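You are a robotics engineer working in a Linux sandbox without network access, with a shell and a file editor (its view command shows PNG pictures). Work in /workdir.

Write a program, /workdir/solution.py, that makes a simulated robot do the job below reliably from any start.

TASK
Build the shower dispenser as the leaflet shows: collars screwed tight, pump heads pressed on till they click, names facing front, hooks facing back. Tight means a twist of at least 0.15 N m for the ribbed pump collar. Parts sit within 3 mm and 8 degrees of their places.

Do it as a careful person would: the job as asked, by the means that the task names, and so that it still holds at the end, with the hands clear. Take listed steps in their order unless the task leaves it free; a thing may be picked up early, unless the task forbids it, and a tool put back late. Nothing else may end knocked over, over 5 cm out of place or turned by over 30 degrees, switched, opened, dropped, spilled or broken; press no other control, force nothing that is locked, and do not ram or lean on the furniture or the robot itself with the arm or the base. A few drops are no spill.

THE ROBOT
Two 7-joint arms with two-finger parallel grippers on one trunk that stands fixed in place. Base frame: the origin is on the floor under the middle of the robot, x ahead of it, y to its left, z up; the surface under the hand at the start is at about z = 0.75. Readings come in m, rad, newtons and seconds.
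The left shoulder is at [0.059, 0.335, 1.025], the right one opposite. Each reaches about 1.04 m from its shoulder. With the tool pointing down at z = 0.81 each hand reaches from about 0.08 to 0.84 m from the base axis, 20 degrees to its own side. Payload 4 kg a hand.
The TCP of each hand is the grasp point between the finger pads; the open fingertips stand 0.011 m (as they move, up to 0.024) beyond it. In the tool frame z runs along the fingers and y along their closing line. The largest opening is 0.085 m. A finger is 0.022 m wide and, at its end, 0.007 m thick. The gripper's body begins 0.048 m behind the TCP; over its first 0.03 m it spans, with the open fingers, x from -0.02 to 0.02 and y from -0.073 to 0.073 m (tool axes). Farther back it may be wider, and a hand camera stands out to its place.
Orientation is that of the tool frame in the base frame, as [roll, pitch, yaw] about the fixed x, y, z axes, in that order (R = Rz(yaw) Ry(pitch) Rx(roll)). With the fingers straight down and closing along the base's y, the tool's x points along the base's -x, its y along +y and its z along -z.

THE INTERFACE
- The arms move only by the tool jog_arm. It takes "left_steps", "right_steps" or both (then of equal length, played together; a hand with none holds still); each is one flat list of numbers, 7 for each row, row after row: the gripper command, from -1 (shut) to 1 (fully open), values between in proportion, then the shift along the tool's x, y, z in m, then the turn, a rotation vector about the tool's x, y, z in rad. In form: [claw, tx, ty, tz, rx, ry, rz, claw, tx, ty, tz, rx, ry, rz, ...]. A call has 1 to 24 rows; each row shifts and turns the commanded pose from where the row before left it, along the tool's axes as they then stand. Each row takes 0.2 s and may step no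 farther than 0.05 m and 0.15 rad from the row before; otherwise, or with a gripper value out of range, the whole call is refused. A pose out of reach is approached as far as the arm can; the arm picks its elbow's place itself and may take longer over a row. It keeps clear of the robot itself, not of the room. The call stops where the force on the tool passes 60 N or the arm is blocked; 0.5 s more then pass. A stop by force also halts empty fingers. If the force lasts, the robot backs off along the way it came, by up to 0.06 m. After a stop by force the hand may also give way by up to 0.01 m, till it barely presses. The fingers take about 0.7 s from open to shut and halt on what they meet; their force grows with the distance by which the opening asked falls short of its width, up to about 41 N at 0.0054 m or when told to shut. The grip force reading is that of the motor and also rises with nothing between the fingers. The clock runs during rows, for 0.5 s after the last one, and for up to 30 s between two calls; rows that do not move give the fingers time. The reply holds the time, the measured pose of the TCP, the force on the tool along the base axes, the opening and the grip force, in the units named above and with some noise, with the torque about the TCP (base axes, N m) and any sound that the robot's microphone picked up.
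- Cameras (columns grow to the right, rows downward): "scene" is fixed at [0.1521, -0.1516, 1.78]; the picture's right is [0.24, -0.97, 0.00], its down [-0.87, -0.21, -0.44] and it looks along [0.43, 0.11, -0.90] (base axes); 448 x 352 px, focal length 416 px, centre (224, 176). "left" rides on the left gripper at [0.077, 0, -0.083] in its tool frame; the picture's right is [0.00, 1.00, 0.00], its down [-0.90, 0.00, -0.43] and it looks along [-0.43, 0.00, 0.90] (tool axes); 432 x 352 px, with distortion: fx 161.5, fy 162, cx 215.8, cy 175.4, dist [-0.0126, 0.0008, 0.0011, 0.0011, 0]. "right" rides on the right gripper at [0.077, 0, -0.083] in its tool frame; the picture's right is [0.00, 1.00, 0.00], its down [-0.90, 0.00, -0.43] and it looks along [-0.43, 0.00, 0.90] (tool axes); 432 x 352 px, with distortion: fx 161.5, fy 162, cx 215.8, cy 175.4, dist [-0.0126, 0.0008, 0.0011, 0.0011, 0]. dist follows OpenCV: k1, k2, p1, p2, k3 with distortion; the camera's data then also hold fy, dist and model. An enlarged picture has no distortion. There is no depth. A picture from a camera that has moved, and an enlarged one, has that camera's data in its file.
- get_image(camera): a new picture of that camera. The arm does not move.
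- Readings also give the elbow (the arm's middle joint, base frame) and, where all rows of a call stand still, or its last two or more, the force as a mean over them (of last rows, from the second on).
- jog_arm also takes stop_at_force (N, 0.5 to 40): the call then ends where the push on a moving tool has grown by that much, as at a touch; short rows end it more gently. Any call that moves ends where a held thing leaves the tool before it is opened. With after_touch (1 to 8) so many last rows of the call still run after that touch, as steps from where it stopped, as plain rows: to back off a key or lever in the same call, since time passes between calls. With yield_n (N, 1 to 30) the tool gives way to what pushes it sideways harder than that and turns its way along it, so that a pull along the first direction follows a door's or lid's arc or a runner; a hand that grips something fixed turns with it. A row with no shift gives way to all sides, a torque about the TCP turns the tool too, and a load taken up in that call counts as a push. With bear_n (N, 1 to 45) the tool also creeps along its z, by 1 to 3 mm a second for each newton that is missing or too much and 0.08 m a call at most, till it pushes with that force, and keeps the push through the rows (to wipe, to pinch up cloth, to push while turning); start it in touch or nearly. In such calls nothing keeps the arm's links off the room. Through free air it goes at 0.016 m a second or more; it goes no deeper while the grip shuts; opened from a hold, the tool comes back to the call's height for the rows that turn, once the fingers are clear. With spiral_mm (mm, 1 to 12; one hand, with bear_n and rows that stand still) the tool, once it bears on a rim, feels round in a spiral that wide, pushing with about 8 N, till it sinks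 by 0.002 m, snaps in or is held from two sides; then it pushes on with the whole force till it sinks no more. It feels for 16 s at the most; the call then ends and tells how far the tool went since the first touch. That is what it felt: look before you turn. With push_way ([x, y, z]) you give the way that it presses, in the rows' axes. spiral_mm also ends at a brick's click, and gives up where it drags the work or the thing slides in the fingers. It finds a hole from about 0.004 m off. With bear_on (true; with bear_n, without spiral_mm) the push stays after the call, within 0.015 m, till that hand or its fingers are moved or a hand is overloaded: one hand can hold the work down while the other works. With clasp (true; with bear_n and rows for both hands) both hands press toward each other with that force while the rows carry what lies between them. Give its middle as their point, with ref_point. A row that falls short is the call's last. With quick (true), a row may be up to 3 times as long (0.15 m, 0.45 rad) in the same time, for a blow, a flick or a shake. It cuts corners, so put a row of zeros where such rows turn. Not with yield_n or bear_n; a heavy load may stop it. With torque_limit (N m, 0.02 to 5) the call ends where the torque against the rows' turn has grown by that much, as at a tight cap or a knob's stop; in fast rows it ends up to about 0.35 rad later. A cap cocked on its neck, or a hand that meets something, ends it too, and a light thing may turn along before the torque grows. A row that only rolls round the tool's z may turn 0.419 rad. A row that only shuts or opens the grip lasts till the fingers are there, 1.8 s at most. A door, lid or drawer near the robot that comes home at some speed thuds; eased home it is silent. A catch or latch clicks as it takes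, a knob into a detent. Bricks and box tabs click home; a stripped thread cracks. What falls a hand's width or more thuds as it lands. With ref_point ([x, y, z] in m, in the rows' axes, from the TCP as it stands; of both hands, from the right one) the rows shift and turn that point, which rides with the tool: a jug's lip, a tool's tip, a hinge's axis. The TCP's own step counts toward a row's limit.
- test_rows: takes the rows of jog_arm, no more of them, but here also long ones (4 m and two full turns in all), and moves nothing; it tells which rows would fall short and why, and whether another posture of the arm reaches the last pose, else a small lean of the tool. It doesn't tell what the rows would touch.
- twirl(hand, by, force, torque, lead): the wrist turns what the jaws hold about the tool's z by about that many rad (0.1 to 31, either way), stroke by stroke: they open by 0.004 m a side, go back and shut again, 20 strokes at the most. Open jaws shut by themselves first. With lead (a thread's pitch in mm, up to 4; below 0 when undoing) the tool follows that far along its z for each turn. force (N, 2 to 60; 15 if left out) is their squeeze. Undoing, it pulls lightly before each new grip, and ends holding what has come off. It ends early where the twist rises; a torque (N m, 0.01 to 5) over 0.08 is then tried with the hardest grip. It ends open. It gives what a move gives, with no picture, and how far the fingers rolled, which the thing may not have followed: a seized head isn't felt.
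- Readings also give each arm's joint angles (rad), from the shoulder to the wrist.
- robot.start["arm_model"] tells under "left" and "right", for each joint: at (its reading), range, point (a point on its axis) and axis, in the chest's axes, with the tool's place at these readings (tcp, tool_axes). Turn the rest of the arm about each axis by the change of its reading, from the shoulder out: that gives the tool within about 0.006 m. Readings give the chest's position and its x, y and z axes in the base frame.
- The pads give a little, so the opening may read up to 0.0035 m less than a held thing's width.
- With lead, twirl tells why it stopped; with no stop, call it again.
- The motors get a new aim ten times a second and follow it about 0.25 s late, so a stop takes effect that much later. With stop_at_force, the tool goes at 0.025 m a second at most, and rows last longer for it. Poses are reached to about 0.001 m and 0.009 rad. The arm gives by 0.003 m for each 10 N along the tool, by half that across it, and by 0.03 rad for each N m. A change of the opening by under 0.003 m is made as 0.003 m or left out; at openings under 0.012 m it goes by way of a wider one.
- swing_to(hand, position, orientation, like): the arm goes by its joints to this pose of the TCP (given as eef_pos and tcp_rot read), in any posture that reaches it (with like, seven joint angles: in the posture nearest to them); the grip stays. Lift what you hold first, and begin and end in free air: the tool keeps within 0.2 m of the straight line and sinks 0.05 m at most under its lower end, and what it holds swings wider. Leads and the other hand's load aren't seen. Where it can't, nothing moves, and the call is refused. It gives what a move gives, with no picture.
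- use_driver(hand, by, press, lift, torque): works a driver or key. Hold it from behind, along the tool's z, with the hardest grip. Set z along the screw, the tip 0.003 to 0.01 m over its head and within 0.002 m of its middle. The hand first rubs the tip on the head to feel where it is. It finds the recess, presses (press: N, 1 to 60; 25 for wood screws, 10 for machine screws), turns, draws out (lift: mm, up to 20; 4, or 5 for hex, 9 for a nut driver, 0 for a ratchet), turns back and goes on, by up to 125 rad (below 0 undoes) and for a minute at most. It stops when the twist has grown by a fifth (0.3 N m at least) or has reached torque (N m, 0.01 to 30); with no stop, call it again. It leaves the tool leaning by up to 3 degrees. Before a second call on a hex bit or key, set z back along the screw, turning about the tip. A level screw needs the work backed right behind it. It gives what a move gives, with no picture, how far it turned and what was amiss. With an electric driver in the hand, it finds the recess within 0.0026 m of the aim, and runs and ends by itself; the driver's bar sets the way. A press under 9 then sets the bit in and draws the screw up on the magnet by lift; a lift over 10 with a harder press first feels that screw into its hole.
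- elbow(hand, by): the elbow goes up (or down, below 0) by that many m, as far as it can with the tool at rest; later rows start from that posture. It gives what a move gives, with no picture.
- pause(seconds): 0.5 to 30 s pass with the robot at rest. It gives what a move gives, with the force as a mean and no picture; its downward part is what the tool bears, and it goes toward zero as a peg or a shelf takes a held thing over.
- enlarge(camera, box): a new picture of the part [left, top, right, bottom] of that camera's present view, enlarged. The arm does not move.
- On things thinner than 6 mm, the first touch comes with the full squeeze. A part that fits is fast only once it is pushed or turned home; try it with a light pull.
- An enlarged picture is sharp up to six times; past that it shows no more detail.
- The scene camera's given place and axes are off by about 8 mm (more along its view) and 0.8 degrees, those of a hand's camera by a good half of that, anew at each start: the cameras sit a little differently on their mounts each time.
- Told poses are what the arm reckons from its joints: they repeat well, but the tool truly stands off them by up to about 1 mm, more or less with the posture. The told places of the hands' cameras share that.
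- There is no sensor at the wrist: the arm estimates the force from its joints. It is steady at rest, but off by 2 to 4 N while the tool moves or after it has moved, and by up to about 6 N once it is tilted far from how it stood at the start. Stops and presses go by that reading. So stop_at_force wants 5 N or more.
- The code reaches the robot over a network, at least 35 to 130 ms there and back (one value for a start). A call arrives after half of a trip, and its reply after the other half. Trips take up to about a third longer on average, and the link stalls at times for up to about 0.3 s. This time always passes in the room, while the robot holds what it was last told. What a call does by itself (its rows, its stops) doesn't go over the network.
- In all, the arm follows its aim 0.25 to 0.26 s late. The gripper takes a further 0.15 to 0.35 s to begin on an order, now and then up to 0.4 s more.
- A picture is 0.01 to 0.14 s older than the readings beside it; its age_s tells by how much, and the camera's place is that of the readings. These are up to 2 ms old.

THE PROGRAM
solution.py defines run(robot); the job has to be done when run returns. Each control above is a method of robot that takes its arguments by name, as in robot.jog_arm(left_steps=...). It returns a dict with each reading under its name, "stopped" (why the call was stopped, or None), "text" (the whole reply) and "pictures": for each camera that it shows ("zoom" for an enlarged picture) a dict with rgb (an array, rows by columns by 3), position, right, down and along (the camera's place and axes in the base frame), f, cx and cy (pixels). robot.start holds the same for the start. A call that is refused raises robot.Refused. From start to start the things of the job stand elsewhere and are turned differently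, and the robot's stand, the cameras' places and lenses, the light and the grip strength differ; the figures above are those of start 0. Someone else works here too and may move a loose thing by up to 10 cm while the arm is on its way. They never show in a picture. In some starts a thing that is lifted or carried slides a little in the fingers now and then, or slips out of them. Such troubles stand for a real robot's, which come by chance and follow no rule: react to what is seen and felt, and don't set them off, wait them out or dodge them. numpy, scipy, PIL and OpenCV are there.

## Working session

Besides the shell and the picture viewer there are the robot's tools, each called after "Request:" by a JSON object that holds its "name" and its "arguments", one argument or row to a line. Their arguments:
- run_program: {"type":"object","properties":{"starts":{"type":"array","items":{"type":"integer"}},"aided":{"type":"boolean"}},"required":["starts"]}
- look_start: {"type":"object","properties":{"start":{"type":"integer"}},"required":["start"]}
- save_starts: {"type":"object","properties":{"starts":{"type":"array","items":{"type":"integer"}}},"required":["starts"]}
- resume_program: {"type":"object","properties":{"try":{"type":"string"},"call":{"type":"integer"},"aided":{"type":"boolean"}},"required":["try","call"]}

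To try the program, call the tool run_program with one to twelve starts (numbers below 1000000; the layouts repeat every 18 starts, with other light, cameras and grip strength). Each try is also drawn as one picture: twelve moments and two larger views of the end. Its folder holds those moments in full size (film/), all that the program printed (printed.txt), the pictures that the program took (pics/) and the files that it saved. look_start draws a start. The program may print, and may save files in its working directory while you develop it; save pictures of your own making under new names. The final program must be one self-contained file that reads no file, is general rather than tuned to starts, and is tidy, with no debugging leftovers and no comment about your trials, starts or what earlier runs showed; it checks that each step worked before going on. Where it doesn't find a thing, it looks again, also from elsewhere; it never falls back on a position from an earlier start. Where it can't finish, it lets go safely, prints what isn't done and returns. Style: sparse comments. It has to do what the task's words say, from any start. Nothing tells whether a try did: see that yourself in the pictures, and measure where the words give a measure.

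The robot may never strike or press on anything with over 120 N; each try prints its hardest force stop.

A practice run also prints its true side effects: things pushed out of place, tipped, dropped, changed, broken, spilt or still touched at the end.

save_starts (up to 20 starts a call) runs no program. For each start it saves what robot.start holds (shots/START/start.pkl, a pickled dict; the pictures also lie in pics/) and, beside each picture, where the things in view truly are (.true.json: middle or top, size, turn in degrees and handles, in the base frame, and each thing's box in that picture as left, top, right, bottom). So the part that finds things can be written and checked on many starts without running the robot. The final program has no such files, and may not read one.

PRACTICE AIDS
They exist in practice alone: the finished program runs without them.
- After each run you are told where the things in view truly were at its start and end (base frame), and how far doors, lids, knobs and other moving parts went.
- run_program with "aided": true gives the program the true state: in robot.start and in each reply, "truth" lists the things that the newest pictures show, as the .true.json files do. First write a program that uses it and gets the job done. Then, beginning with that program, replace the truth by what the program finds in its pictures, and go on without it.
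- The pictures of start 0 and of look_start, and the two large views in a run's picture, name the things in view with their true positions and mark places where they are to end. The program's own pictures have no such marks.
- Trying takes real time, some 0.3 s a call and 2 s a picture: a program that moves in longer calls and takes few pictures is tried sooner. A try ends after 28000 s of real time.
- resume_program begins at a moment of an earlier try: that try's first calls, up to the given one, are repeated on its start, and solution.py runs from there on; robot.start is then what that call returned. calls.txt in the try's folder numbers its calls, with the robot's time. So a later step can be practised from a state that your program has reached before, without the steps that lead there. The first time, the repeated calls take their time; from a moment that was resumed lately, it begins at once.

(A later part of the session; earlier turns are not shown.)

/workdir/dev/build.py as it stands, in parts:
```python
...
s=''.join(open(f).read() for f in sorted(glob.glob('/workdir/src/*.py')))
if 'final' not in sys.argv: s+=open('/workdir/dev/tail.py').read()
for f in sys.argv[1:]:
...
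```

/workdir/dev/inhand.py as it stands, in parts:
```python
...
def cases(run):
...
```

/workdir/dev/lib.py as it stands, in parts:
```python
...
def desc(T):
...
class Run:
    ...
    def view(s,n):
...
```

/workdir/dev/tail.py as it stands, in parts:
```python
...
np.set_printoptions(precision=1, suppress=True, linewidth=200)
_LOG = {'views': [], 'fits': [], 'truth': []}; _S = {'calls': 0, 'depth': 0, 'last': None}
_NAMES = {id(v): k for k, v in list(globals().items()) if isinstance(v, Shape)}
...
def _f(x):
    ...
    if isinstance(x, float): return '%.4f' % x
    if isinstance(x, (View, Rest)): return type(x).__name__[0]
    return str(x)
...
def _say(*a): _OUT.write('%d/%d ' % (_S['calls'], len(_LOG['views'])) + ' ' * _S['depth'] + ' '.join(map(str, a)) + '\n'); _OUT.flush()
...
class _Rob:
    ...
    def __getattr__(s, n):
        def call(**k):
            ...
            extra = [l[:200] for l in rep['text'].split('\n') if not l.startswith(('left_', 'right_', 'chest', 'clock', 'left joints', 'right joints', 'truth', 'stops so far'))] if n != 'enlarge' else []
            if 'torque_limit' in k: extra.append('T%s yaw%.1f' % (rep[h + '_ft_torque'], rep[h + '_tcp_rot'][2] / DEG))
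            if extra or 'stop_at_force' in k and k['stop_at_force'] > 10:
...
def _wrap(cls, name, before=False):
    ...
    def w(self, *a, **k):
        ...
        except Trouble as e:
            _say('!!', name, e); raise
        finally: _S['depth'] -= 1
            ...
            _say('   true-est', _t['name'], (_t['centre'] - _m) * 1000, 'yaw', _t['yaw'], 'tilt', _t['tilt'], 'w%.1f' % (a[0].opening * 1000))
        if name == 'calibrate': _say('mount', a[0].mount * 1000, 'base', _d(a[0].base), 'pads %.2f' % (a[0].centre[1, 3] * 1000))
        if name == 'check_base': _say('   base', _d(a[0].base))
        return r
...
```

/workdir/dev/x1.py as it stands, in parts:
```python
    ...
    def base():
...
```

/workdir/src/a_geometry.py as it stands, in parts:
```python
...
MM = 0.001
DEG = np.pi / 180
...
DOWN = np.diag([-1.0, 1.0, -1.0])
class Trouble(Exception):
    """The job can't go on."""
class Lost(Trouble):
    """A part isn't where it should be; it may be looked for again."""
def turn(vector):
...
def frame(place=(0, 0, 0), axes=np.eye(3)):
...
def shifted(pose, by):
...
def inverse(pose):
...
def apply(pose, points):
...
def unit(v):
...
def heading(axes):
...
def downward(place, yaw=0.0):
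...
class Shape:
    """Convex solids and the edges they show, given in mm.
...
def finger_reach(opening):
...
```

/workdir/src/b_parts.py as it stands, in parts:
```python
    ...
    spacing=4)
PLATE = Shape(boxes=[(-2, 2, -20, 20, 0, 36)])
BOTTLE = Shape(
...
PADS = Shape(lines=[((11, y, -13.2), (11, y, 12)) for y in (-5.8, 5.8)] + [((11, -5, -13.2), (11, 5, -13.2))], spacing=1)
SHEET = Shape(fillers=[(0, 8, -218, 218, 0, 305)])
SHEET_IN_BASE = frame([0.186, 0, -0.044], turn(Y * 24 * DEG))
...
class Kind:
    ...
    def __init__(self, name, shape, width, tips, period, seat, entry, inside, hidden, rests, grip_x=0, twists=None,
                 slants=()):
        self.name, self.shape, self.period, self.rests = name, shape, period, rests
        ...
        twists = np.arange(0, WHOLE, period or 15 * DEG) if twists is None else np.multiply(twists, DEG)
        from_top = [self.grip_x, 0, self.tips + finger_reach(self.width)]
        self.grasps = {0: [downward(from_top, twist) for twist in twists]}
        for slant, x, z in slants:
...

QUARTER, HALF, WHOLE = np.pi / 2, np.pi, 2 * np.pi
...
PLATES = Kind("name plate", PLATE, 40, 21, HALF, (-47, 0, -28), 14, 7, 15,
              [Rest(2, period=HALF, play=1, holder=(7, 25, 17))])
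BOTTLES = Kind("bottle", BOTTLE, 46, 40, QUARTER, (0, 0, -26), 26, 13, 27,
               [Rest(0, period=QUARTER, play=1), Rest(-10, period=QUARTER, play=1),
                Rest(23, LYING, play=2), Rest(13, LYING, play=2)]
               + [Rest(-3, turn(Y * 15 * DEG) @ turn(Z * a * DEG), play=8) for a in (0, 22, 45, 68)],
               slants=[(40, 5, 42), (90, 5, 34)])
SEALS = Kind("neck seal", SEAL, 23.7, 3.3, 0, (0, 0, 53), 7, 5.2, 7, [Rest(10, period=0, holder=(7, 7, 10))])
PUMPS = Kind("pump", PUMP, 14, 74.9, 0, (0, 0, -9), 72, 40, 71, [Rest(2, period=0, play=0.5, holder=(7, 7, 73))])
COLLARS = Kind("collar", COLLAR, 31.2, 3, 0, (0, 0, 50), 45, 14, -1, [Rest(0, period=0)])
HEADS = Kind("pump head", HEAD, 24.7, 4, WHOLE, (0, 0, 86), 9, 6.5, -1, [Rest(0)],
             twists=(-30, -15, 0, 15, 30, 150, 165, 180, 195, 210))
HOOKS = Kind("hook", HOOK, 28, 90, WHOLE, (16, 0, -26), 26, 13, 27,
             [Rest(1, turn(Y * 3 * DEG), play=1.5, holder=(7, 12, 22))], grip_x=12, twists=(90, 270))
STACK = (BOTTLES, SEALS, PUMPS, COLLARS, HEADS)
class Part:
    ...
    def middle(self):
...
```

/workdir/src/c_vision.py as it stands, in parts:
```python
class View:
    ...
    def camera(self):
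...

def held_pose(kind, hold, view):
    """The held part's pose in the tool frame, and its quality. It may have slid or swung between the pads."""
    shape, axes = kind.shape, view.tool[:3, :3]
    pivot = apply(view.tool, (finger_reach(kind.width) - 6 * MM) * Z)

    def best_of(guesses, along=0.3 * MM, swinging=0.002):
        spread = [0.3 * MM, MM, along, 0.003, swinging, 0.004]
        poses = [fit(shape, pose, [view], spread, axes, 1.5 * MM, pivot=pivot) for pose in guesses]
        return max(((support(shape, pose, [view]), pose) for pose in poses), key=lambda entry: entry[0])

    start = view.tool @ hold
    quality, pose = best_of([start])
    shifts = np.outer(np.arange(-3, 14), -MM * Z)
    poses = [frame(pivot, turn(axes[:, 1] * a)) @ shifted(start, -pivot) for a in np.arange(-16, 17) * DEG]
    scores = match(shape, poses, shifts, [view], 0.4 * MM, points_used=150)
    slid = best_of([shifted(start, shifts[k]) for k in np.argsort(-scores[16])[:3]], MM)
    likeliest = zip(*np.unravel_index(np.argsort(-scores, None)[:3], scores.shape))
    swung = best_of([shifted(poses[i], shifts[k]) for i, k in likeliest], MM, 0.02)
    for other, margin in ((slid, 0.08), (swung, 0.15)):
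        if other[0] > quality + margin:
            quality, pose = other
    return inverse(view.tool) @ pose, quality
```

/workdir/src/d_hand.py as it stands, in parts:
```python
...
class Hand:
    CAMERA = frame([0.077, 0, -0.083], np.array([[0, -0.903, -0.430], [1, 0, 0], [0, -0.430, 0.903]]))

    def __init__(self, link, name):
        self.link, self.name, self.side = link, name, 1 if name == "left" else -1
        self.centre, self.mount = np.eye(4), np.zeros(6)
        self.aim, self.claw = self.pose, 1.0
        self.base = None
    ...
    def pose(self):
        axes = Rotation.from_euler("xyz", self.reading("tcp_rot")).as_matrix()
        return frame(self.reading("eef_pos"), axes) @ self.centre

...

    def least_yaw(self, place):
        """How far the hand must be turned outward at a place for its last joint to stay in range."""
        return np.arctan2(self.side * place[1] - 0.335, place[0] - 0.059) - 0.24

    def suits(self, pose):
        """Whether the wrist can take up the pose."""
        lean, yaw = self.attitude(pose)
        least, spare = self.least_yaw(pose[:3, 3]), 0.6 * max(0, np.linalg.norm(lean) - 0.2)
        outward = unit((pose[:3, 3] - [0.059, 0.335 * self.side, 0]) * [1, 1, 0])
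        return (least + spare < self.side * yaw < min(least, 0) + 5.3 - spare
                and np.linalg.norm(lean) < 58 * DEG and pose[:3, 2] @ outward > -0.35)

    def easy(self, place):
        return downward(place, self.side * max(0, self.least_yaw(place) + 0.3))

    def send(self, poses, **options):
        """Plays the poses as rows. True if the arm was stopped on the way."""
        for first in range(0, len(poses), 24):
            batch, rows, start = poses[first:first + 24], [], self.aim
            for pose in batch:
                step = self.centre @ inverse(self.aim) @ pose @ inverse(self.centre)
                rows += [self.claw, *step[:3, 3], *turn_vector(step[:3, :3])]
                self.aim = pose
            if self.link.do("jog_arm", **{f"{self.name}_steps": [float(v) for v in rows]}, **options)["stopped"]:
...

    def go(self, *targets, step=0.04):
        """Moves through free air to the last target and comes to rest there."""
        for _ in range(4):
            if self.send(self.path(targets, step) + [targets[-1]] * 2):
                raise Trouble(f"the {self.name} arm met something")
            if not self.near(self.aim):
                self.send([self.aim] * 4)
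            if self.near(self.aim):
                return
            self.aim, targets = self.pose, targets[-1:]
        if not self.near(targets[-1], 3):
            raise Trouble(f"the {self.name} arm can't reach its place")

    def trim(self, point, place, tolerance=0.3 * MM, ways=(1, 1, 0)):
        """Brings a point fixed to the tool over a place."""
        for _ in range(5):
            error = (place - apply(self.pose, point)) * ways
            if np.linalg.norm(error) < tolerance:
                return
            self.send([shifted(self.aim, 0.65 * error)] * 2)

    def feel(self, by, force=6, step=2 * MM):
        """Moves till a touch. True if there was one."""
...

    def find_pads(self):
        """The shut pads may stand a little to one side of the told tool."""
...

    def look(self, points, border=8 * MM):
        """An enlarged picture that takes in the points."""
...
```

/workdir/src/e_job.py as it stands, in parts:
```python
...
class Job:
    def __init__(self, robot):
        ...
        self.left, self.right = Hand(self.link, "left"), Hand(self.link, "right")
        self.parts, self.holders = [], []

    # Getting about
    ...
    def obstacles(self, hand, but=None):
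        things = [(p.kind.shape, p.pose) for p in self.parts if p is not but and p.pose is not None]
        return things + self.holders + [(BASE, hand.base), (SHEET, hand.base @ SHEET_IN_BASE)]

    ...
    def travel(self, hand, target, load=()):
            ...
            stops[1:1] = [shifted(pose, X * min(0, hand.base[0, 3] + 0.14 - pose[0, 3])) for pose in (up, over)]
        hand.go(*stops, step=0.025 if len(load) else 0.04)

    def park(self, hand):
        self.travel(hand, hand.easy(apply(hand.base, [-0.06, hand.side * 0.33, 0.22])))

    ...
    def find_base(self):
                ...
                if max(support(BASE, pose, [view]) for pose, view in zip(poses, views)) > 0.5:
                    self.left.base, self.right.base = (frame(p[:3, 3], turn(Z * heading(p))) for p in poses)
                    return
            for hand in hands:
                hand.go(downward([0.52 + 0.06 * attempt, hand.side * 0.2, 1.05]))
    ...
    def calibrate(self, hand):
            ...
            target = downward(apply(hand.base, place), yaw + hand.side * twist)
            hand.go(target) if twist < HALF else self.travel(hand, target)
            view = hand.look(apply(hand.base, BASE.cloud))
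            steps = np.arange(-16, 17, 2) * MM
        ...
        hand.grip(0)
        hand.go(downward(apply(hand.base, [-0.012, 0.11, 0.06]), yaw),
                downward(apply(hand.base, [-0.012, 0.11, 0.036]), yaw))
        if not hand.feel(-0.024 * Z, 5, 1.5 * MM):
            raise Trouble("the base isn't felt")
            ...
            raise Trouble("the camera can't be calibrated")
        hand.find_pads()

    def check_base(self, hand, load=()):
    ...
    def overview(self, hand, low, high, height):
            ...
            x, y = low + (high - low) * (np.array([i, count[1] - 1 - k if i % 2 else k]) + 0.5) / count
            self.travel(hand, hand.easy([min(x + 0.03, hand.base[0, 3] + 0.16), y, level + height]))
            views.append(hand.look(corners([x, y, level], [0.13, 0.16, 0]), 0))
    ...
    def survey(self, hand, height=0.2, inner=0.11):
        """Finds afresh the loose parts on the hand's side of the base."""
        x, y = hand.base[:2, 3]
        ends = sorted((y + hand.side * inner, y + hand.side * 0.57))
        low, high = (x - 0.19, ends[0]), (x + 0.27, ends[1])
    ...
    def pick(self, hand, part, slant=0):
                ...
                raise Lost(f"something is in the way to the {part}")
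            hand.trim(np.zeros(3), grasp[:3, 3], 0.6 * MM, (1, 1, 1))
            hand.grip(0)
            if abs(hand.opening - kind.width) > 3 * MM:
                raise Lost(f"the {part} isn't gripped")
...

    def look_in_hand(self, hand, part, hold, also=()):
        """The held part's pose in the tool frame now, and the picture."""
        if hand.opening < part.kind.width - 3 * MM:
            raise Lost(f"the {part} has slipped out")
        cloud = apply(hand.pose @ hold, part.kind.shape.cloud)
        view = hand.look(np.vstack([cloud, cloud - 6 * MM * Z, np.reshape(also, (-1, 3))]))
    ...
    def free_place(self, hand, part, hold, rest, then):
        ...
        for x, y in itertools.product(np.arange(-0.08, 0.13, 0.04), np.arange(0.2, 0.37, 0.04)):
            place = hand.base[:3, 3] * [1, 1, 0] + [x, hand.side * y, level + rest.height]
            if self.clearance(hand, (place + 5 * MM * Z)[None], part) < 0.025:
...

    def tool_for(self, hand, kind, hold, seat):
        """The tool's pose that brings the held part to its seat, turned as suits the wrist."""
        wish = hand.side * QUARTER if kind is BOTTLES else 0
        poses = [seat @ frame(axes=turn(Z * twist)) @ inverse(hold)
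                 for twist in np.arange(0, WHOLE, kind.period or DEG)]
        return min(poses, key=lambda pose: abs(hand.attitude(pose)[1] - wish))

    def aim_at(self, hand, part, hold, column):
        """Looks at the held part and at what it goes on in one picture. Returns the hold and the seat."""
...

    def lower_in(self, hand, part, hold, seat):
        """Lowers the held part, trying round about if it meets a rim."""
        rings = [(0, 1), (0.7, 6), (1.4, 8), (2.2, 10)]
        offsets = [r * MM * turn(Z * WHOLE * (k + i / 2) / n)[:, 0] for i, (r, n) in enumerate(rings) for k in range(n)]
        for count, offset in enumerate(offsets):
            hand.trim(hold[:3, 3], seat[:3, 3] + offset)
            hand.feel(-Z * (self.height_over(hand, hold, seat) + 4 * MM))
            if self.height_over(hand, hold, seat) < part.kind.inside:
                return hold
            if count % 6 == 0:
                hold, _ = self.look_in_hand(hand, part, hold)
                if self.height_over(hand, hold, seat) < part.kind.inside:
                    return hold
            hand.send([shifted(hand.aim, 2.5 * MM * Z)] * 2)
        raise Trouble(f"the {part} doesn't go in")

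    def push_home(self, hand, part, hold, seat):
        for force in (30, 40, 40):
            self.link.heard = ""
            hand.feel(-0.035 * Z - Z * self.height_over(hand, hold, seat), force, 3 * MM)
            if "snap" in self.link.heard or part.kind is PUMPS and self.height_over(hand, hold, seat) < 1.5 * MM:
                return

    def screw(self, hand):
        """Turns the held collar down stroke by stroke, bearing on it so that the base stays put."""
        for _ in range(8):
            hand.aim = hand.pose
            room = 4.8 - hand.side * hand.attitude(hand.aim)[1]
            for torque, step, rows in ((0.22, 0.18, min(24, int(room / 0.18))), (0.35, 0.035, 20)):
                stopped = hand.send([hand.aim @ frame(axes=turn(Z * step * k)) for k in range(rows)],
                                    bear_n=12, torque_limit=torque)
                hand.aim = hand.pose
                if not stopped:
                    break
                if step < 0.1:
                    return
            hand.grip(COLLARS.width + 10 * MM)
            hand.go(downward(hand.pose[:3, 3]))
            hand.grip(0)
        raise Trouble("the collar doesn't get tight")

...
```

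View /workdir/tmp/a.png

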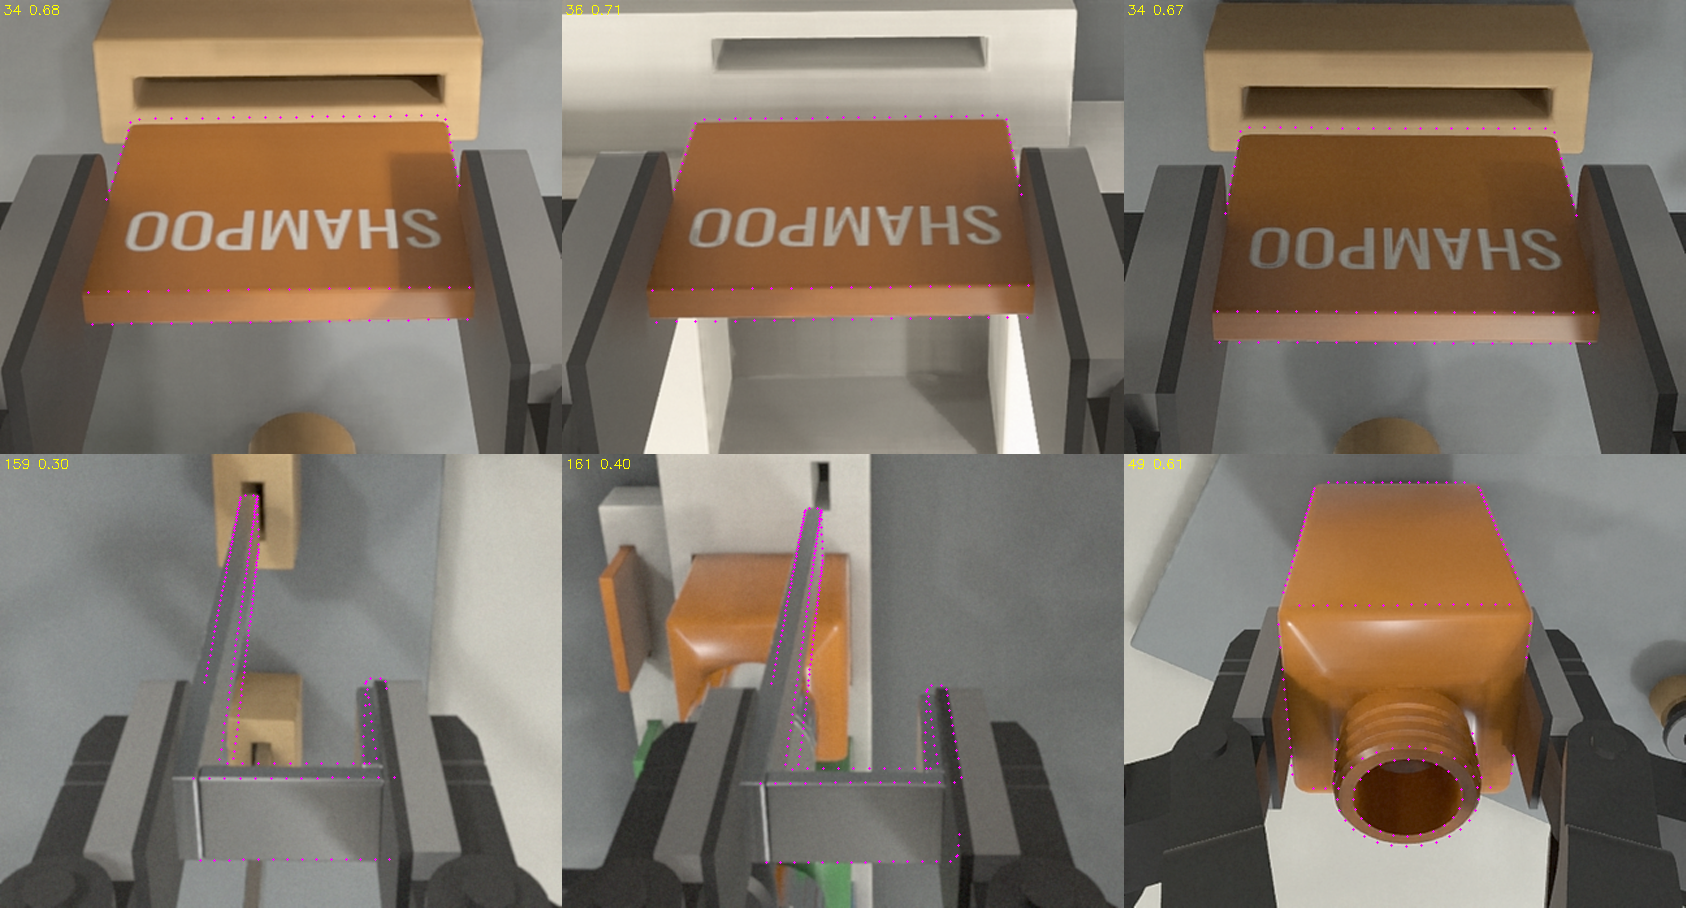

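```bash
cd /workdir && python3 - <<'E'
def sub(p,*pairs):
    s=open(p).read()
    for a,b in pairs:
        assert s.count(a)==1,(p,a,s.count(a))
        s=s.replace(a,b)
    open(p,'w').write(s)
sub('src/b_parts.py',
 ('PLATE = Shape(boxes=[(-2, 2, -20, 20, 0, 36)])','PLATE = Shape(boxes=[(-1.7, 1.7, -19.9, 19.9, 0.5, 35.7)])'),
 ('SEAL, 23.7, 3.3','SEAL, 22.2, 3.3'),
 ('''                 slants=()):''','''                 lean=0, slants=()):'''),
 ('''        from_top = [self.grip_x, 0, self.tips + finger_reach(self.width)]
        self.grasps = {0: [downward(from_top, twist) for twist in twists]}''',
  '''        at_tips = frame([self.grip_x, 0, self.tips], turn(X * lean * DEG))
        self.grasps = {0: [at_tips @ downward(finger_reach(self.width) * Z, twist) for twist in twists]}'''),
 ('grip_x=12, twists=(90, 270))','grip_x=12, twists=(90, 270),\n             lean=15)'),
 ('HEAD, 24.7, 4, WHOLE, (0, 0, 86), 9, 6.5,','HEAD, 24.7, 4, WHOLE, (0, 0, 86), 9, 11,'))
sub('src/c_vision.py',
 ('spread = [0.3 * MM, MM, along, 0.003, swinging, 0.004]','spread = [0.3 * MM, MM, along, 0.008, swinging, 0.004]'),
 ('quality, pose = best_of([start])','quality, pose = best_of([shifted(start, aside * MM * axes[:, 1]) for aside in (0, -1, 1)])'))
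E
python3 dev/inhand.py 014_start28 014_start29 | grep -e plate -e hook -e bottle -e pump; python3 -c "
exec(open('dev/lib.py').read())
for g in HOOKS.grasps[0]: print(desc(g), g[:3,2])"
```

```text
 plate: -0.4 0.0 -0.5|-0.0 -0.0 q80 > -0.3 -0.1 -0.5|-0.1 -0.0 q87;  
bottle: -0.3 -0.6 0.2|-0.2 -0.0 q63 > 0.5 -1.6 0.8|0.1 -0.0 q65;  
 plate: -0.6 0.2 -0.5|-0.1 -0.1 q78 > -0.5 -0.0 -0.5|-0.0 -0.1 q83;  -0.5 0.3 -0.4|0.0 -0.0 q77 > -0.6 0.3 -0.7|0.1 -0.0 q80;  
bottle: -0.0 -0.1 -0.1|-0.2 -0.0 q62 > -0.3 -0.5 -0.0|-0.1 -0.0 q66;  0.0 -0.7 0.2|-0.4 -0.0 q64 > -0.2 -0.2 0.0|-0.5 0.0 q66;  -0.1 -0.5 -0.3|-0.5 -0.0 q67 > -0.1 0.1 -0.3|-0.4 -0.1 q65;  
pump: -0.1 -0.2 -0.1|0.1 0.0 q69 > -0.6 -0.0 -0.4|0.1 0.0 q72;  -0.1 -0.2 -0.1|-0.0 0.0 q70 > 0.1 -0.3 0.0|0.1 0.0 q72;  0.0 -0.1 0.1|0.1 0.0 q68 > 0.0 -0.1 0.0|0.1 0.0 q68;  
hook: -0.3 -0.1 -0.3|-0.2 0 q65 > -0.4 -0.2 -0.5|0.0 0 q71;  -0.2 -0.1 -0.2|-0.3 0 q71 > -0.6 -0.3 -0.3|-0.1 0.0 q70;  
 plate: -0.6 -0.0 -0.4|-0.1 -0.1 q84 > -0.7 -0.1 -0.7|0.0 -0.1 q85;  -0.6 -0.1 -0.5|-0.1 -0.1 q86 > -0.5 0.1 -0.3|-0.1 -0.1 q87;  -0.2 0.4 -0.4|0.1 0.0 q84 > -0.6 -0.1 -0.9|-0.0 0.0 q86;  
bottle: 0.0 0.4 0.6|-0.2 -0.0 q61 > 0.4 0.5 0.8|-0.1 -0.0 q64;  -0.1 0.9 -0.2|0.1 -0.0 q69 > -0.2 -0.6 -0.8|0.2 -0.0 q69;  0.2 1.0 0.7|-0.6 -0.0 q64 > 0.4 1.5 0.5|-0.7 -0.0 q61;  0.2 0.7 0.3|-0.5 -0.1 q58 > 0.4 0.8 0.9|-0.4 -0.1 q63;  
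pump: 0.1 -0.5 0.0|0.0 0.0 q67 > 0.2 -0.2 0.0|0.2 0.0 q69;  0.1 0.1 0.1|-0.1 0.0 q64 > 0.1 0.2 0.0|-0.0 0.0 q68;  0.2 -0.8 0.1|-0.0 0.0 q67 > 0.1 -0.2 0.0|0.0 0.0 q69;  
hook: 0.0 -0.6 -0.2|-0.9 0.0 q57 > -0.1 -0.7 -0.3|-1.1 0.0 q66;  -0.4 -1.1 -0.5|0.8 0.0 q39 > -0.6 -1.0 -0.7|1.0 0.0 q39;  
12.0 -6.1 112.9 | -180.0 15.0 -90.0 [ 0.    0.26 -0.97]
12.0 -6.1 112.9 | 180.0 -15.0 90.0 [ 0.    0.26 -0.97]
```

```bash
cd /workdir && python3 - <<'E'
p='/workdir/src/c_vision.py';s=open(p).read()
a=s.index('def held_pose');s=s[:a]+'''def held_pose(kind, hold, view):
    """The held part's pose in the tool frame, and its quality. It may have slid or swung between the pads."""
    shape, axes = kind.shape, view.tool[:3, :3]
    pivot = apply(view.tool, (finger_reach(kind.width) - 6 * MM) * Z)
    sideways = 0.05 if kind is BOTTLES else 1  # the pads centre a bottle better than its round edges show

    def guesses(start, axis, angles, shifts):
        poses = [frame(pivot, turn(axis * a * DEG)) @ shifted(start, -pivot) for a in angles]
        scores = match(shape, poses, shifts, [view], 0.4 * MM, points_used=150)
        return [shifted(poses[i], shifts[k]) for i, k in zip(*np.unravel_index(np.argsort(-scores, None)[:3], scores.shape))]

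    def best_of(poses, along=MM, swinging=0.002):
        spread = [0.3 * MM, sideways * MM, along, sideways * 0.008, swinging, 0.004]
        poses = [fit(shape, pose, [view], spread, axes, 1.2 * MM, pivot=pivot) for pose in poses]
        return max(((support(shape, pose, [view]), pose) for pose in poses), key=lambda entry: entry[0])

    start, steps = view.tool @ hold, sideways * np.arange(-2, 2.1, 0.5)
    quality, pose = best_of([start] + guesses(start, axes[:, 0], steps, np.outer(steps, MM * axes[:, 1])), 0.3 * MM)
    down = np.outer(np.arange(-3, 14), -MM * Z)
    for other, margin in ((best_of(guesses(start, Z, [0], down)), 0.08),
                          (best_of(guesses(start, axes[:, 1], range(-16, 17), down), swinging=0.02), 0.15)):
        if other[0] > quality + margin:
            quality, pose = other
    return inverse(view.tool) @ pose, quality


def shows_name(pose, view):
    """Whether the face of a name plate that looks to the camera bears white letters."""
    side = np.sign(apply(inverse(pose), view.camera[:3, 3])[0])
    spots = np.array(list(itertools.product([2 * side], np.arange(-14, 14, 0.4), np.arange(6, 32, 0.4)))) * MM
    saturation = view.read(view.saturation, apply(pose, spots))
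    return (saturation < 0.55 * np.median(saturation)).mean() > 0.015
'''
open(p,'w').write(s)
E
python3 dev/inhand.py 014_start28 014_start29; cat > tmp/s.py <<'E'
__name__='x'
exec(open('/workdir/dev/inhand.py').read())
for run in ('014_start28','014_start29'):
  for kind,hold,a,n,k in cases(run):
    if kind is PLATES:
        v=a.view(n);pose=v.tool@held_pose(kind,hold,v)[0]
        spots = np.array(list(itertools.product([-2], np.arange(-14, 14, 0.4), np.arange(6, 32, 0.4)))) * MM
        s=v.read(v.saturation,apply(pose,spots));low=spots[:,2]<.014
        print('%.2f %.3f blank %.3f'%(np.median(s),(s<.55*np.median(s)).mean(),(s[low]<.55*np.median(s)).mean()),shows_name(pose,v),end='; ')
E
python3 tmp/s.py
```

```text
 plate: -0.4 0.0 -0.5|-0.0 -0.0 q80 > -0.3 -0.1 -0.5|-0.1 -0.0 q88;  
bottle: -0.4 -0.1 0.0|-0.1 -0.1 q36 > -0.4 -0.1 3.4|-0.1 -0.1 q34;  
 plate: -0.6 0.3 -0.5|-0.1 -0.1 q77 > -0.5 -0.0 -0.5|-0.1 -0.1 q83;  -0.4 0.2 -0.5|0.3 -0.0 q78 > -0.5 0.2 -0.8|0.3 -0.0 q80;  
bottle: -0.1 -0.2 -0.2|0.1 -0.0 q57 > -0.3 -0.4 -0.1|-0.0 -0.0 q56;  0.0 -0.1 0.1|-0.1 0.0 q27 > -0.1 -0.2 -0.0|-0.2 0.0 q45;  -0.3 -0.1 -0.0|-0.1 -0.0 q25 > -0.1 -0.2 -0.3|-0.2 -0.0 q64;  
k seal: 0.1 0.1 0.3|0.5 0.0 q86 > -0.1 0.3 0.2|-1.4 0.0 q82;  -0.3 0.4 -0.0|0.5 0.0 q86 > -0.5 0.4 -0.0|0.4 0.0 q80;  -0.0 0.2 0.1|0.5 0.0 q87 > -0.2 0.0 0.0|-0.1 0.0 q83;  
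pump: -0.1 -0.2 -0.1|0.1 0.0 q69 > -0.6 0.0 -0.4|0.1 0.0 q72;  -0.1 -0.2 -0.1|0.0 0.0 q70 > 0.1 -0.3 0.0|0.1 0.0 q72;  0.0 -0.1 0.1|0.1 0.0 q68 > 0.0 -0.1 0.0|0.1 0.0 q68;  
collar: 0.1 -0.2 -0.3|0.4 -0.0 q88 > 0.0 -0.2 -0.7|0.3 -0.1 q83;  0.5 -0.1 -0.0|0.0 -0.0 q89 > 0.4 0.0 -0.3|0.1 -0.1 q85;  0.4 0.2 0.0|0.2 -0.0 q87 > 0.2 0.4 -0.2|-0.7 -0.1 q82;  
p head: 0.0 -0.2 0.2|-0.1 0.0 q76 > 0.2 -0.1 0.4|-0.1 0.0 q70;  -0.2 0.4 0.0|-0.0 0.0 q76 > -0.2 0.0 0.1|-0.3 0.0 q73;  -0.1 0.1 0.0|-0.3 0.0 q77 > 0.0 -0.2 0.2|0.0 0.0 q72;  
hook: -0.3 -0.1 -0.3|-0.2 0 q65 > -0.4 -0.2 -0.5|0.1 0 q71;  -0.2 -0.1 -0.2|-0.3 0 q71 > -0.5 -0.3 -0.4|0 0.0 q69;  

 plate: -0.6 -0.1 -0.4|0.5 -0.1 q84 > -0.7 -0.1 -0.7|0.4 -0.1 q84;  -0.6 -0.1 -0.5|-0.1 -0.1 q86 > -0.5 0.0 -0.3|0.2 -0.1 q88;  -0.2 0.3 -0.4|0.3 0.0 q84 > -0.6 -0.2 -0.9|0.1 0.0 q85;  
bottle: -0.0 0.2 0.5|-0.1 -0.1 q60 > 0.4 0.4 0.9|-0.1 -0.0 q61;  0.1 -0.1 -0.4|0.1 -0.0 q47 > -0.1 0.0 -0.9|0.0 -0.0 q53;  0.4 0.2 0.6|-0.1 -0.0 q56 > 0.2 0.4 0.7|-0.0 -0.0 q53;  0.2 0.1 0.3|-0.1 -0.1 q56 > 0.3 0.3 0.9|-0.1 -0.1 q62;  
k seal: -0.2 0.2 -0.1|0.1 0.0 q86 > -0.2 -0.1 -0.1|0.9 0.0 q85;  0.4 -0.1 0.3|-0.0 0.0 q87 > 0.4 0.0 0.3|0.0 0.0 q88;  -0.3 -0.1 -0.2|0.0 0.0 q86 > -0.5 -0.1 -0.4|0.1 0.0 q88;  
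pump: 0.1 -0.5 0.0|0.0 0.0 q67 > 0.2 -0.3 -0.0|0.3 0.0 q69;  0.1 0.1 0.1|-0.1 0.0 q64 > 0.1 0.2 0.0|0.0 0.0 q68;  0.2 -0.8 0.1|-0.0 0.0 q67 > 0.1 -0.2 0.0|0.0 0.0 q70;  
collar: 0.3 0.0 -0.1|0.1 -0.0 q86 > 0.2 0.1 -0.2|0.0 -0.0 q77;  0.2 -0.0 0.1|-0.3 -0.0 q83 > 0.4 0.0 -0.2|-0.1 -0.1 q79;  0.4 0.0 0.2|0.0 -0.0 q82 > 0.2 -0.1 0.1|0.0 -0.1 q77;  
p head: 0.1 -0.2 0.3|-0.0 -0.0 q71 > 0.3 0.1 0.7|0.0 -0.0 q63;  -0.2 0.1 0.1|0.2 0.0 q68 > -0.3 -0.2 0.1|-0.6 0.0 q64;  -0.4 -0.5 -0.0|0.2 -0.0 q62 > -0.3 -0.1 0.3|-0.4 -0.0 q63;  
hook: 0 -0.5 -0.1|-1.2 0.0 q59 > -0.1 -0.8 -0.3|-1.1 0.0 q66;  -0.3 -0.6 -0.2|-1.2 -0.1 q60 > -0.6 -0.7 -0.3|-1.3 -0.1 q60;  
0.76 0.158 blank 0.000 True; 0.66 0.152 blank 0.000 True; 0.40 0.143 blank 0.000 True; 0.38 0.136 blank 0.000 True; 0.60 0.136 blank 0.000 True; 0.61 0.137 blank 0.000 True; 0.77 0.140 blank 0.000 True; 0.67 0.152 blank 0.000 True; 0.40 0.126 blank 0.000 True; 0.41 0.128 blank 0.000 True; 0.62 0.135 blank 0.000 True; 0.64 0.136 blank 0.000 True; 
```

```bash
cd /workdir && cat > dev/sub.py <<'E'
def sub(p,*pairs):
    p='/workdir/'+p;s=open(p).read()
    for a,b in pairs:
        assert s.count(a)==1,(p,a,s.count(a))
        s=s.replace(a,b)
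    open(p,'w').write(s)
def cut(p,a,b,new):
    "replace from the start of a up to the start of b (None = end)"
    p='/workdir/'+p;s=open(p).read();assert s.count(a)==1,(a,s.count(a));i=s.index(a);k=len(s) if b is None else s.index(b,i+1)
    open(p,'w').write(s[:i]+new+s[k:])
E
python3 - <<'E'
exec(open('dev/sub.py').read())
sub('src/c_vision.py',
 ("    sideways = 0.05 if kind is BOTTLES else 1  # the pads centre a bottle better than its round edges show\n",""),
 ("spread = [0.3 * MM, sideways * MM, along, sideways * 0.008, swinging, 0.004]","spread = [0.3 * MM, MM, along, 0.1 * shape.radius, swinging, 0.004]"),
 ('''    start, steps = view.tool @ hold, sideways * np.arange(-2, 2.1, 0.5)
    quality, pose = best_of([start] + guesses(start, axes[:, 0], steps, np.outer(steps, MM * axes[:, 1])), 0.3 * MM)
''','''    start, steps = view.tool @ hold, np.arange(-2, 2.1, 0.5)
    rolls = steps if kind in (PUMPS, HOOKS) else [0]
    quality, pose = best_of([start] + guesses(start, axes[:, 0], rolls, np.outer(steps, MM * axes[:, 1])), 0.3 * MM)
'''),
 ("        return [shifted(poses[i], shifts[k]) for i, k in zip(*np.unravel_index(np.argsort(-scores, None)[:3], scores.shape))]",
  "        best = np.unravel_index(np.argsort(-scores, None)[:3], scores.shape)\n        return [shifted(poses[i], shifts[k]) for i, k in zip(*best)]"),
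 (".mean() > 0.015",".mean() > 0.05"))

sub('src/d_hand.py',
 ("        self.centre, self.mount = np.eye(4), np.zeros(6)\n","        self.shoulder, self.mount = np.array([0.06, 0.33 * self.side, 1.025]), np.zeros(6)\n"),
 ('return frame(self.reading("eef_pos"), axes) @ self.centre','return frame(self.reading("eef_pos"), axes)'),
 ("step = self.centre @ inverse(self.aim) @ pose @ inverse(self.centre)","step = inverse(self.aim) @ pose"),
 ("[0, -0.430, 0.903]]))\n","[0, -0.430, 0.903]]))\n    WRIST, REACH = 0.3095, 0.734  # from the tool back to the wrist, and from the shoulder to the wrist\n"))
cut('src/d_hand.py','    def least_yaw','    def send','''    def least_yaw(self, place):
        """How far the hand must be turned outward at a place for its last joint to stay in range."""
        x, y, _ = place - self.shoulder
        return np.arctan2(self.side * y, x) - 0.24

    def within_reach(self, pose, spare=0.0):
        """The pose, drawn toward the shoulder on its level if the arm is too short for it."""
        arm = pose[:3, 3] - self.WRIST * pose[:3, 2] - self.shoulder
        share = np.sqrt(max(0, (self.REACH - spare) ** 2 - arm[2] ** 2)) / np.hypot(*arm[:2])
        return shifted(pose, arm * [1, 1, 0] * min(0, share - 1))

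    def suits(self, pose):
        """Whether the arm and the wrist can take up the pose."""
        lean, yaw = self.attitude(pose)
        least, spare = self.least_yaw(pose[:3, 3]), 0.6 * max(0, np.linalg.norm(lean) - 0.2)
        outward, above = unit((pose[:3, 3] - self.shoulder) * [1, 1, 0]), shifted(pose, 0.06 * Z)
        return (least + spare < self.side * yaw < min(least, 0) + 5.3 - spare and np.linalg.norm(lean) < 58 * DEG
                and pose[:3, 2] @ outward > -0.45 and np.array_equal(self.within_reach(above, 0.01), above))

    def easy(self, place):
        return downward(place, self.side * max(0, self.least_yaw(place) + 0.3))

''')
cut('src/d_hand.py','    def go(','    def feel','''    def go(self, *targets, step=0.04):
        """Moves through free air to the last target and comes to rest there."""
        targets = [self.within_reach(target) for target in targets]
        for _ in range(4):
            if self.send(self.path(targets, step) + [targets[-1]] * 2):
                raise Trouble(f"the {self.name} arm met something")
            if not self.near(self.aim):
                self.send([self.aim] * 4)
            if self.near(self.aim):
                return
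            self.aim, targets = self.pose, targets[-1:]
        if not self.near(targets[-1], 3):
            raise Trouble(f"the {self.name} arm can't reach its place")

    def trim(self, point, place, ways=(1, 1, 0)):
        """Brings a point fixed to the tool to a place. The arm ignores steps much under a millimetre."""
        for tolerance in (0.5 * MM, 1.1 * MM):
            error = (place - apply(self.pose, point)) * ways
            if np.linalg.norm(error) > tolerance:
                self.send([shifted(self.aim, error)] * 2)

''')
cut('src/d_hand.py','    def find_pads','    def look(','''    def sight_pads(self):
        """Corrects the camera's mount sideways by where the shut pads appear."""
        view = self.look(apply(self.pose, PADS.cloud))
        view.fingers = Shape()
        pose = fit(PADS, view.tool, [view], [0.5 * MM, 2 * MM, 0.5 * MM, 0, 0, 0], view.tool[:3, :3], 2 * MM)
        if support(PADS, pose, [view]) > 0.4:
            self.mount[0] -= (inverse(view.tool) @ pose)[1, 3]

''')

sub('src/e_job.py',
 ("        self.parts, self.holders = [], []\n","        self.parts, self.holders, self.site = [], [], None\n"),
 ("(SHEET, hand.base @ SHEET_IN_BASE)]","(SHEET, self.site @ SHEET_IN_BASE)]"),
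 ("        hand.go(*stops, step=0.025 if len(load) else 0.04)","        hand.go(*(hand.within_reach(stop, 8 * MM) for stop in stops), step=0.025 if len(load) else 0.04)"),
 ("hand.easy(apply(hand.base, [-0.06, hand.side * 0.33, 0.22]))","hand.easy(self.site[:3, 3] + [-0.06, hand.side * 0.33, 0.22])"),
 ("(frame(p[:3, 3], turn(Z * heading(p))) for p in poses)\n","(frame(p[:3, 3], turn(Z * heading(p))) for p in poses)\n                    self.site = self.left.base\n"),
 ("            hand.go(target) if twist < HALF else self.travel(hand, target)\n","            hand.go(hand.within_reach(target, 0.015)) if twist < HALF else self.travel(hand, target)\n"),
 ('''        hand.go(downward(apply(hand.base, [-0.012, 0.11, 0.06]), yaw),
                downward(apply(hand.base, [-0.012, 0.11, 0.036]), yaw))
        if not hand.feel(-0.024 * Z, 5, 1.5 * MM):''','''        hand.go(*(downward(apply(hand.base, [-0.012, 0.11 * hand.side, z]), yaw) for z in (0.065, 0.045)))
        if not hand.feel(-0.045 * Z, 5):'''),
 ("        hand.find_pads()\n","        hand.sight_pads()\n        self.site = hand.base\n"),
 ("hand.easy([min(x + 0.03, hand.base[0, 3] + 0.16), y, level + height])","hand.easy(np.array([min(x + 0.03, self.site[0, 3] + 0.16), y, level + height]))"),
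 ("        x, y = hand.base[:2, 3]\n","        x, y = self.site[:2, 3]\n"),
 ("hand.trim(np.zeros(3), grasp[:3, 3], 0.6 * MM, (1, 1, 1))","hand.trim(np.zeros(3), grasp[:3, 3], (1, 1, 0.6))"),
 ("place = hand.base[:3, 3] * [1, 1, 0] + [x,","place = self.site[:3, 3] * [1, 1, 0] + [x,"))
cut('src/e_job.py','    def tool_for','    def aim_at','''    def tool_for(self, hand, kind, hold, seat):
        """The tool's pose that brings the held part to its seat, turned as suits the wrist."""
        wish = hand.side * QUARTER if kind is BOTTLES else 0
        poses = [seat @ frame(axes=turn(Z * twist)) @ inverse(hold)
                 for twist in np.arange(0, WHOLE, kind.period or DEG)]
        return min(poses, key=lambda pose: abs(hand.attitude(pose)[1] - wish))

''')
cut('src/e_job.py','    def lower_in',None,'''    def lower_in(self, hand, part, hold, seat):
        """Lowers the held part to its seat, trying round about where it meets a rim."""
        rings = [(0, 1), (0.8, 6), (1.6, 8), (2.4, 10)]
        offsets = [r * MM * turn(Z * WHOLE * (k + i / 2) / n)[:, 0] for i, (r, n) in enumerate(rings) for k in range(n)]
        for count, offset in enumerate(offsets):
            hand.trim(hold[:3, 3], seat[:3, 3] + offset)
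            hand.feel(-Z * (self.height_over(hand, hold, seat) + 4 * MM))
            if self.height_over(hand, hold, seat) > part.kind.inside and count % 6 == 0:
                hold, _ = self.look_in_hand(hand, part, hold)
            self.check_grip(hand, part)
            if self.height_over(hand, hold, seat) < part.kind.inside and self.push_home(hand, part, hold, seat):
                return
            hand.send([shifted(hand.aim, Z * max(2.5 * MM, part.kind.entry - self.height_over(hand, hold, seat)))] * 3)
        raise Trouble(f"the {part} doesn't go in")

    def push_home(self, hand, part, hold, seat):
        """Pushes the held part the rest of the way. True if it gets there."""
        forces = {PUMPS: (30, 40), HEADS: (30, 40), SEALS: (), COLLARS: ()}.get(part.kind, (15,))
        for force in forces:
            if part.kind is not PUMPS and self.height_over(hand, hold, seat) < 2 * MM:
                return True
            hand.feel(-Z * (self.height_over(hand, hold, seat) + 0.03), force, 3 * MM)
            if self.height_over(hand, hold, seat) < 2 * MM:
                return True
        return not forces

    def twist(self, hand, step, rows, torque):
        """Turns the held collar, bearing on it so that the base stays put. True if the torque stopped it."""
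        hand.aim = hand.pose
        stopped = hand.send([hand.aim @ frame(axes=turn(Z * step * k)) for k in range(rows)],
                            bear_n=12, torque_limit=torque)
        hand.aim = hand.pose
        return stopped

    def tighten(self, hand):
        """Turns on in small steps while the twist grows. The reading holds about 0.15 N m of the wrist's friction."""
        for count in range(9):
            self.twist(hand, 0.025, 4, 0.7)
            torque = hand.reading("ft_torque")[2]
            if torque > 0.46 or count >= 3 and torque < 0.24:
                break
        return torque > 0.36

    def screw(self, hand, part, hold, seat):
        for _ in range(30):
            room = hand.reading("joint angles")[6] + 2.1
            if room < 0.5:
                hand.grip(COLLARS.width + 10 * MM)
                hand.go(downward(hand.pose[:3, 3]))
                hand.grip(0)
                self.check_grip(hand, part)
            elif self.twist(hand, 0.18, min(24, int(room / 0.18) + 1), 0.26) and self.tighten(hand):
                return
        raise Trouble("the collar doesn't get tight")

    def press(self, hand, part, seat, force):
        """Presses on the part with the shut fingertips. Returns how far it then stands proud."""
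        top = apply(seat, Z * part.kind.shape.cloud[:, 2].max()) + finger_reach(0) * Z
        hand.grip(0)
        hand.go(frame(top + 0.012 * Z, turn(Z * hand.attitude(hand.aim)[1]) @ DOWN))
        hand.feel(-0.035 * Z, force)
        proud = hand.pose[2, 3] - top[2]
        hand.go(shifted(hand.aim, 0.025 * Z))
        return proud

    def inspect(self, hand, part, seat):
        """Whether the part is seen in its seat."""
        kind = part.kind
        floor = seat[2, 3] + kind.hidden
        cloud = apply(seat, kind.shape.cloud)
        view = hand.look(cloud[cloud[:, 2] > floor])
        spread = [MM, MM, 0.2 * MM, 0.005, 0.02 if kind is HOOKS else 0.002, 0.03 if kind.period else 0]
        leans = [seat @ frame(axes=turn(Y * a * DEG)) for a in ((0, 1.5, 3) if kind is HOOKS else (0,))]
        poses = [fit(kind.shape, pose, [view], spread, floor=floor, pivot=seat[:3, 3]) for pose in leans]
        part.quality, pose = max(((support(kind.shape, p, [view], floor), p) for p in poses), key=lambda e: e[0])
        if part.quality < 0.4 or np.linalg.norm(pose[:3, 3] - seat[:3, 3]) > 2.5 * MM:
            return False
        part.pose, part.in_base = pose, inverse(hand.base) @ pose
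        return True

    def put(self, hand, part, hold, column):
        kind = part.kind
        tool = self.tool_for(hand, kind, hold, self.seat_for(hand, kind, column))
        self.travel(hand, shifted(tool, (kind.entry + 0.028) * Z), apply(hold, kind.shape.cloud))
        hold, seat = self.aim_at(hand, part, hold, column)
        hand.go(shifted(self.tool_for(hand, kind, hold, seat), (kind.entry + 6 * MM) * Z), step=0.012)
        self.link.heard = ""
        self.lower_in(hand, part, hold, seat)
        if kind is COLLARS:
            self.screw(hand, part, hold, seat)
        hand.grip(kind.width + 8 * MM)
        part.pose, part.column, part.in_base = seat, column, inverse(hand.base) @ seat
        hand.go(shifted(hand.aim, Z * (part.cloud[:, 2].max() + 0.045 - hand.aim[2, 3])), step=0.015)
        seen = self.inspect(hand, part, seat)
        if kind is COLLARS or seen and kind is not SEALS and (kind is not HEADS or "snap" in self.link.heard):
            return
        proud = self.press(hand, part, seat, 40 if kind in (PUMPS, HEADS) else 20)
        if proud < -2 * MM:
            part.pose = part.column = part.in_base = None
            raise Lost(f"the {part} isn't in its seat")
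        if proud > 2 * MM:
            raise Trouble(f"the {part} stands proud of its seat")

    def mount_part(self, hand, kind, column, colour=None):
        for attempt in range(5):
            loose = [p for p in self.parts if p.kind is kind and p.colour == colour and not p.seated]
            try:
                if not loose:
                    raise Lost(f"no {kind.name} is found")
                part = max(loose, key=lambda p: p.middle[1] * -hand.side)
                self.make_ready(hand, part)
                self.put(hand, part, self.pick(hand, part), column)
                return
            except Lost as lost:
                if attempt == 4:
                    raise
                print(f"Looking again, as {lost}.")
                self.parts = [p for p in self.parts if p.pose is not None]
                self.survey(hand, 0.2 + 0.015 * (attempt + 1))

    def build(self):
        left, right = self.left, self.right
        self.find_base()
        self.park(left)
        self.calibrate(right)
        order = self.read_leaflet(right)
        self.wanted = {
            right: [(PUMPS, None, 3), (HOOKS, None, 2), (COLLARS, None, 3), (HEADS, None, 3)],
            left: [(kind, colour, 1) for kind in (BOTTLES, PLATES) for colour in order] + [(SEALS, None, 3)]}
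        self.survey(right)
        self.park(right)
        self.calibrate(left)
        self.survey(left)
        for kind in (PLATES, BOTTLES):
            for column in (-1, 0, 1):
                self.mount_part(left, kind, column, order[1 - column])
        for column in (-1, 0, 1):
            self.mount_part(left, SEALS, column)
        self.park(left)
        for kind in (PUMPS, COLLARS, HEADS):
            for column in (1, 0, -1):
                self.mount_part(right, kind, column)
        for column in (1, -1):
            self.mount_part(right, HOOKS, column)
        self.park(right)


def run(robot):
    try:
        Job(robot).build()
    except Trouble as trouble:
        print("Not done:", trouble)
''')
sub('src/e_job.py',
 ('''    def look_in_hand(self, hand, part, hold, also=()):
        """The held part's pose in the tool frame now, and the picture."""
        if hand.opening < part.kind.width - 3 * MM:
            raise Lost(f"the {part} has slipped out")
''','''    def check_grip(self, hand, part):
        if hand.opening < part.kind.width - 3.5 * MM:
            raise Lost(f"the {part} has slipped out")

    def look_in_hand(self, hand, part, hold, also=()):
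        """The held part's pose in the tool frame now, and the picture."""
        self.check_grip(hand, part)
'''),
 ("if abs(hand.opening - kind.width) > 3 * MM:","if abs(hand.opening - kind.width) > 3.5 * MM:"))
sub('dev/tail.py',
 (", 'pads %.2f' % (a[0].centre[1, 3] * 1000))",")"),
 ("            if 'torque_limit' in k: extra.append('T%s yaw%.1f' % (rep[h + '_ft_torque'], rep[h + '_tcp_rot'][2] / DEG))",
  "            if 'torque_limit' in k: extra = ['STOP' if rep['stopped'] else '', 'T%.2f yaw%.0f' % (rep[h + '_ft_torque'][2], rep[h + '_tcp_rot'][2] / DEG)] + extra[1 if rep['stopped'] else 0:]\n            _LOG['calls'].append({q: rep.get(q) for q in [h + w for w in ('_eef_pos', '_tcp_rot', '_opening', '_contact_force', '_joint angles', '_grip_force')] + ['clock', 'stopped']})"),
 ("'truth': []}","'truth': [], 'calls': []}"),
 ("            _say('!!', name, e); raise","            _say('!!', name, e, 'w%.1f' % (a[0].opening * 1000)); raise"),
 ("    if isinstance(x, (View, Rest))","    if isinstance(x, (View, Rest, Shape))"))
E
python3 dev/inhand.py 014_start28 | grep bottle; timeout 550 python3 dev/mock.py 0 12 11 6 10
```

```text
bottle: -0.3 -0.6 0.2|-0.1 -0.0 q63 > 0.5 -1.5 0.8|0.1 -0.0 q65;  
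bottle: -0.0 -0.1 -0.1|-0.1 -0.0 q61 > -0.3 -0.5 -0.0|-0.1 -0.0 q66;  0.0 -0.8 0.2|-0.3 -0.0 q64 > -0.1 -0.3 0.0|-0.5 0.0 q66;  -0.1 -0.5 -0.3|-0.5 -0.0 q66 > -0.1 0.1 -0.3|-0.5 -0.1 q66;  Traceback (most recent call last):
  File "/workdir/dev/mock.py", line 73, in <module>
    M=Mock(n);run(M)
              ~~~^^^
  File "/workdir/src/e_job.py", line 500, in run
    Job(robot).build()
    ~~~~~~~~~~~~~~~~^^
  File "/workdir/src/e_job.py", line 474, in build
    self.park(left)
    ~~~~~~~~~^^^^^^
  File "/workdir/src/e_job.py", line 52, in park
    self.travel(hand, hand.easy(self.site[:3, 3] + [-0.06, hand.side * 0.33, 0.22]))
    ~~~~~~~~~~~^^^^^^^^^^^^^^^^^^^^^^^^^^^^^^^^^^^^^^^^^^^^^^^^^^^^^^^^^^^^^^^^^^^^^
  File "/workdir/dev/mock.py", line 68, in w
    try:return f(s,*a,**k)
               ~^^^^^^^^^^
  File "/workdir/src/e_job.py", line 49, in travel
    hand.go(*(hand.within_reach(stop, 8 * MM) for stop in stops), step=0.025 if len(load) else 0.04)
    ~~~~~~~^^^^^^^^^^^^^^^^^^^^^^^^^^^^^^^^^^^^^^^^^^^^^^^^^^^^^^^^^^^^^^^^^^^^^^^^^^^^^^^^^^^^^^^^^
  File "/workdir/src/d_hand.py", line 104, in go
    if self.send(self.path(targets, step) + [targets[-1]] * 2):
       ~~~~~~~~~^^^^^^^^^^^^^^^^^^^^^^^^^^^^^^^^^^^^^^^^^^^^^^
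  File "/workdir/src/d_hand.py", line 72, in send
    if self.link.do("jog_arm", **{f"{self.name}_steps": [float(v) for v in rows]}, **options)["stopped"]:
       ~~~~~~~~~~~~^^^^^^^^^^^^^^^^^^^^^^^^^^^^^^^^^^^^^^^^^^^^^^^^^^^^^^^^^^^^^^^^^^^^^^^^^^
  File "/workdir/src/d_hand.py", line 10, in do
    self.readings = getattr(self.robot, control)(**arguments)
                    ~~~~~~~~~~~~~~~~~~~~~~~~~~~~^^^^^^^^^^^^^
  File "/workdir/dev/mock.py", line 45, in jog_arm
    for q,(sh,at) in zip([str(p) for p in s.w.parts]+['base','sheet'],s.w.obstacles(s.w.left)):
                                                                      ~~~~~~~~~~~~~^^^^^^^^^^
  File "/workdir/src/e_job.py", line 25, in obstacles
    return things + self.holders + [(BASE, hand.base), (SHEET, self.site @ SHEET_IN_BASE)]
                                                               ~~~~~~~~~~^~~~~~~~~~~~~~~
ValueError: matmul: Input operand 0 does not have enough dimensions (has 0, gufunc core with signature (n?,k),(k,m?)->(n?,m?) requires 1)
```

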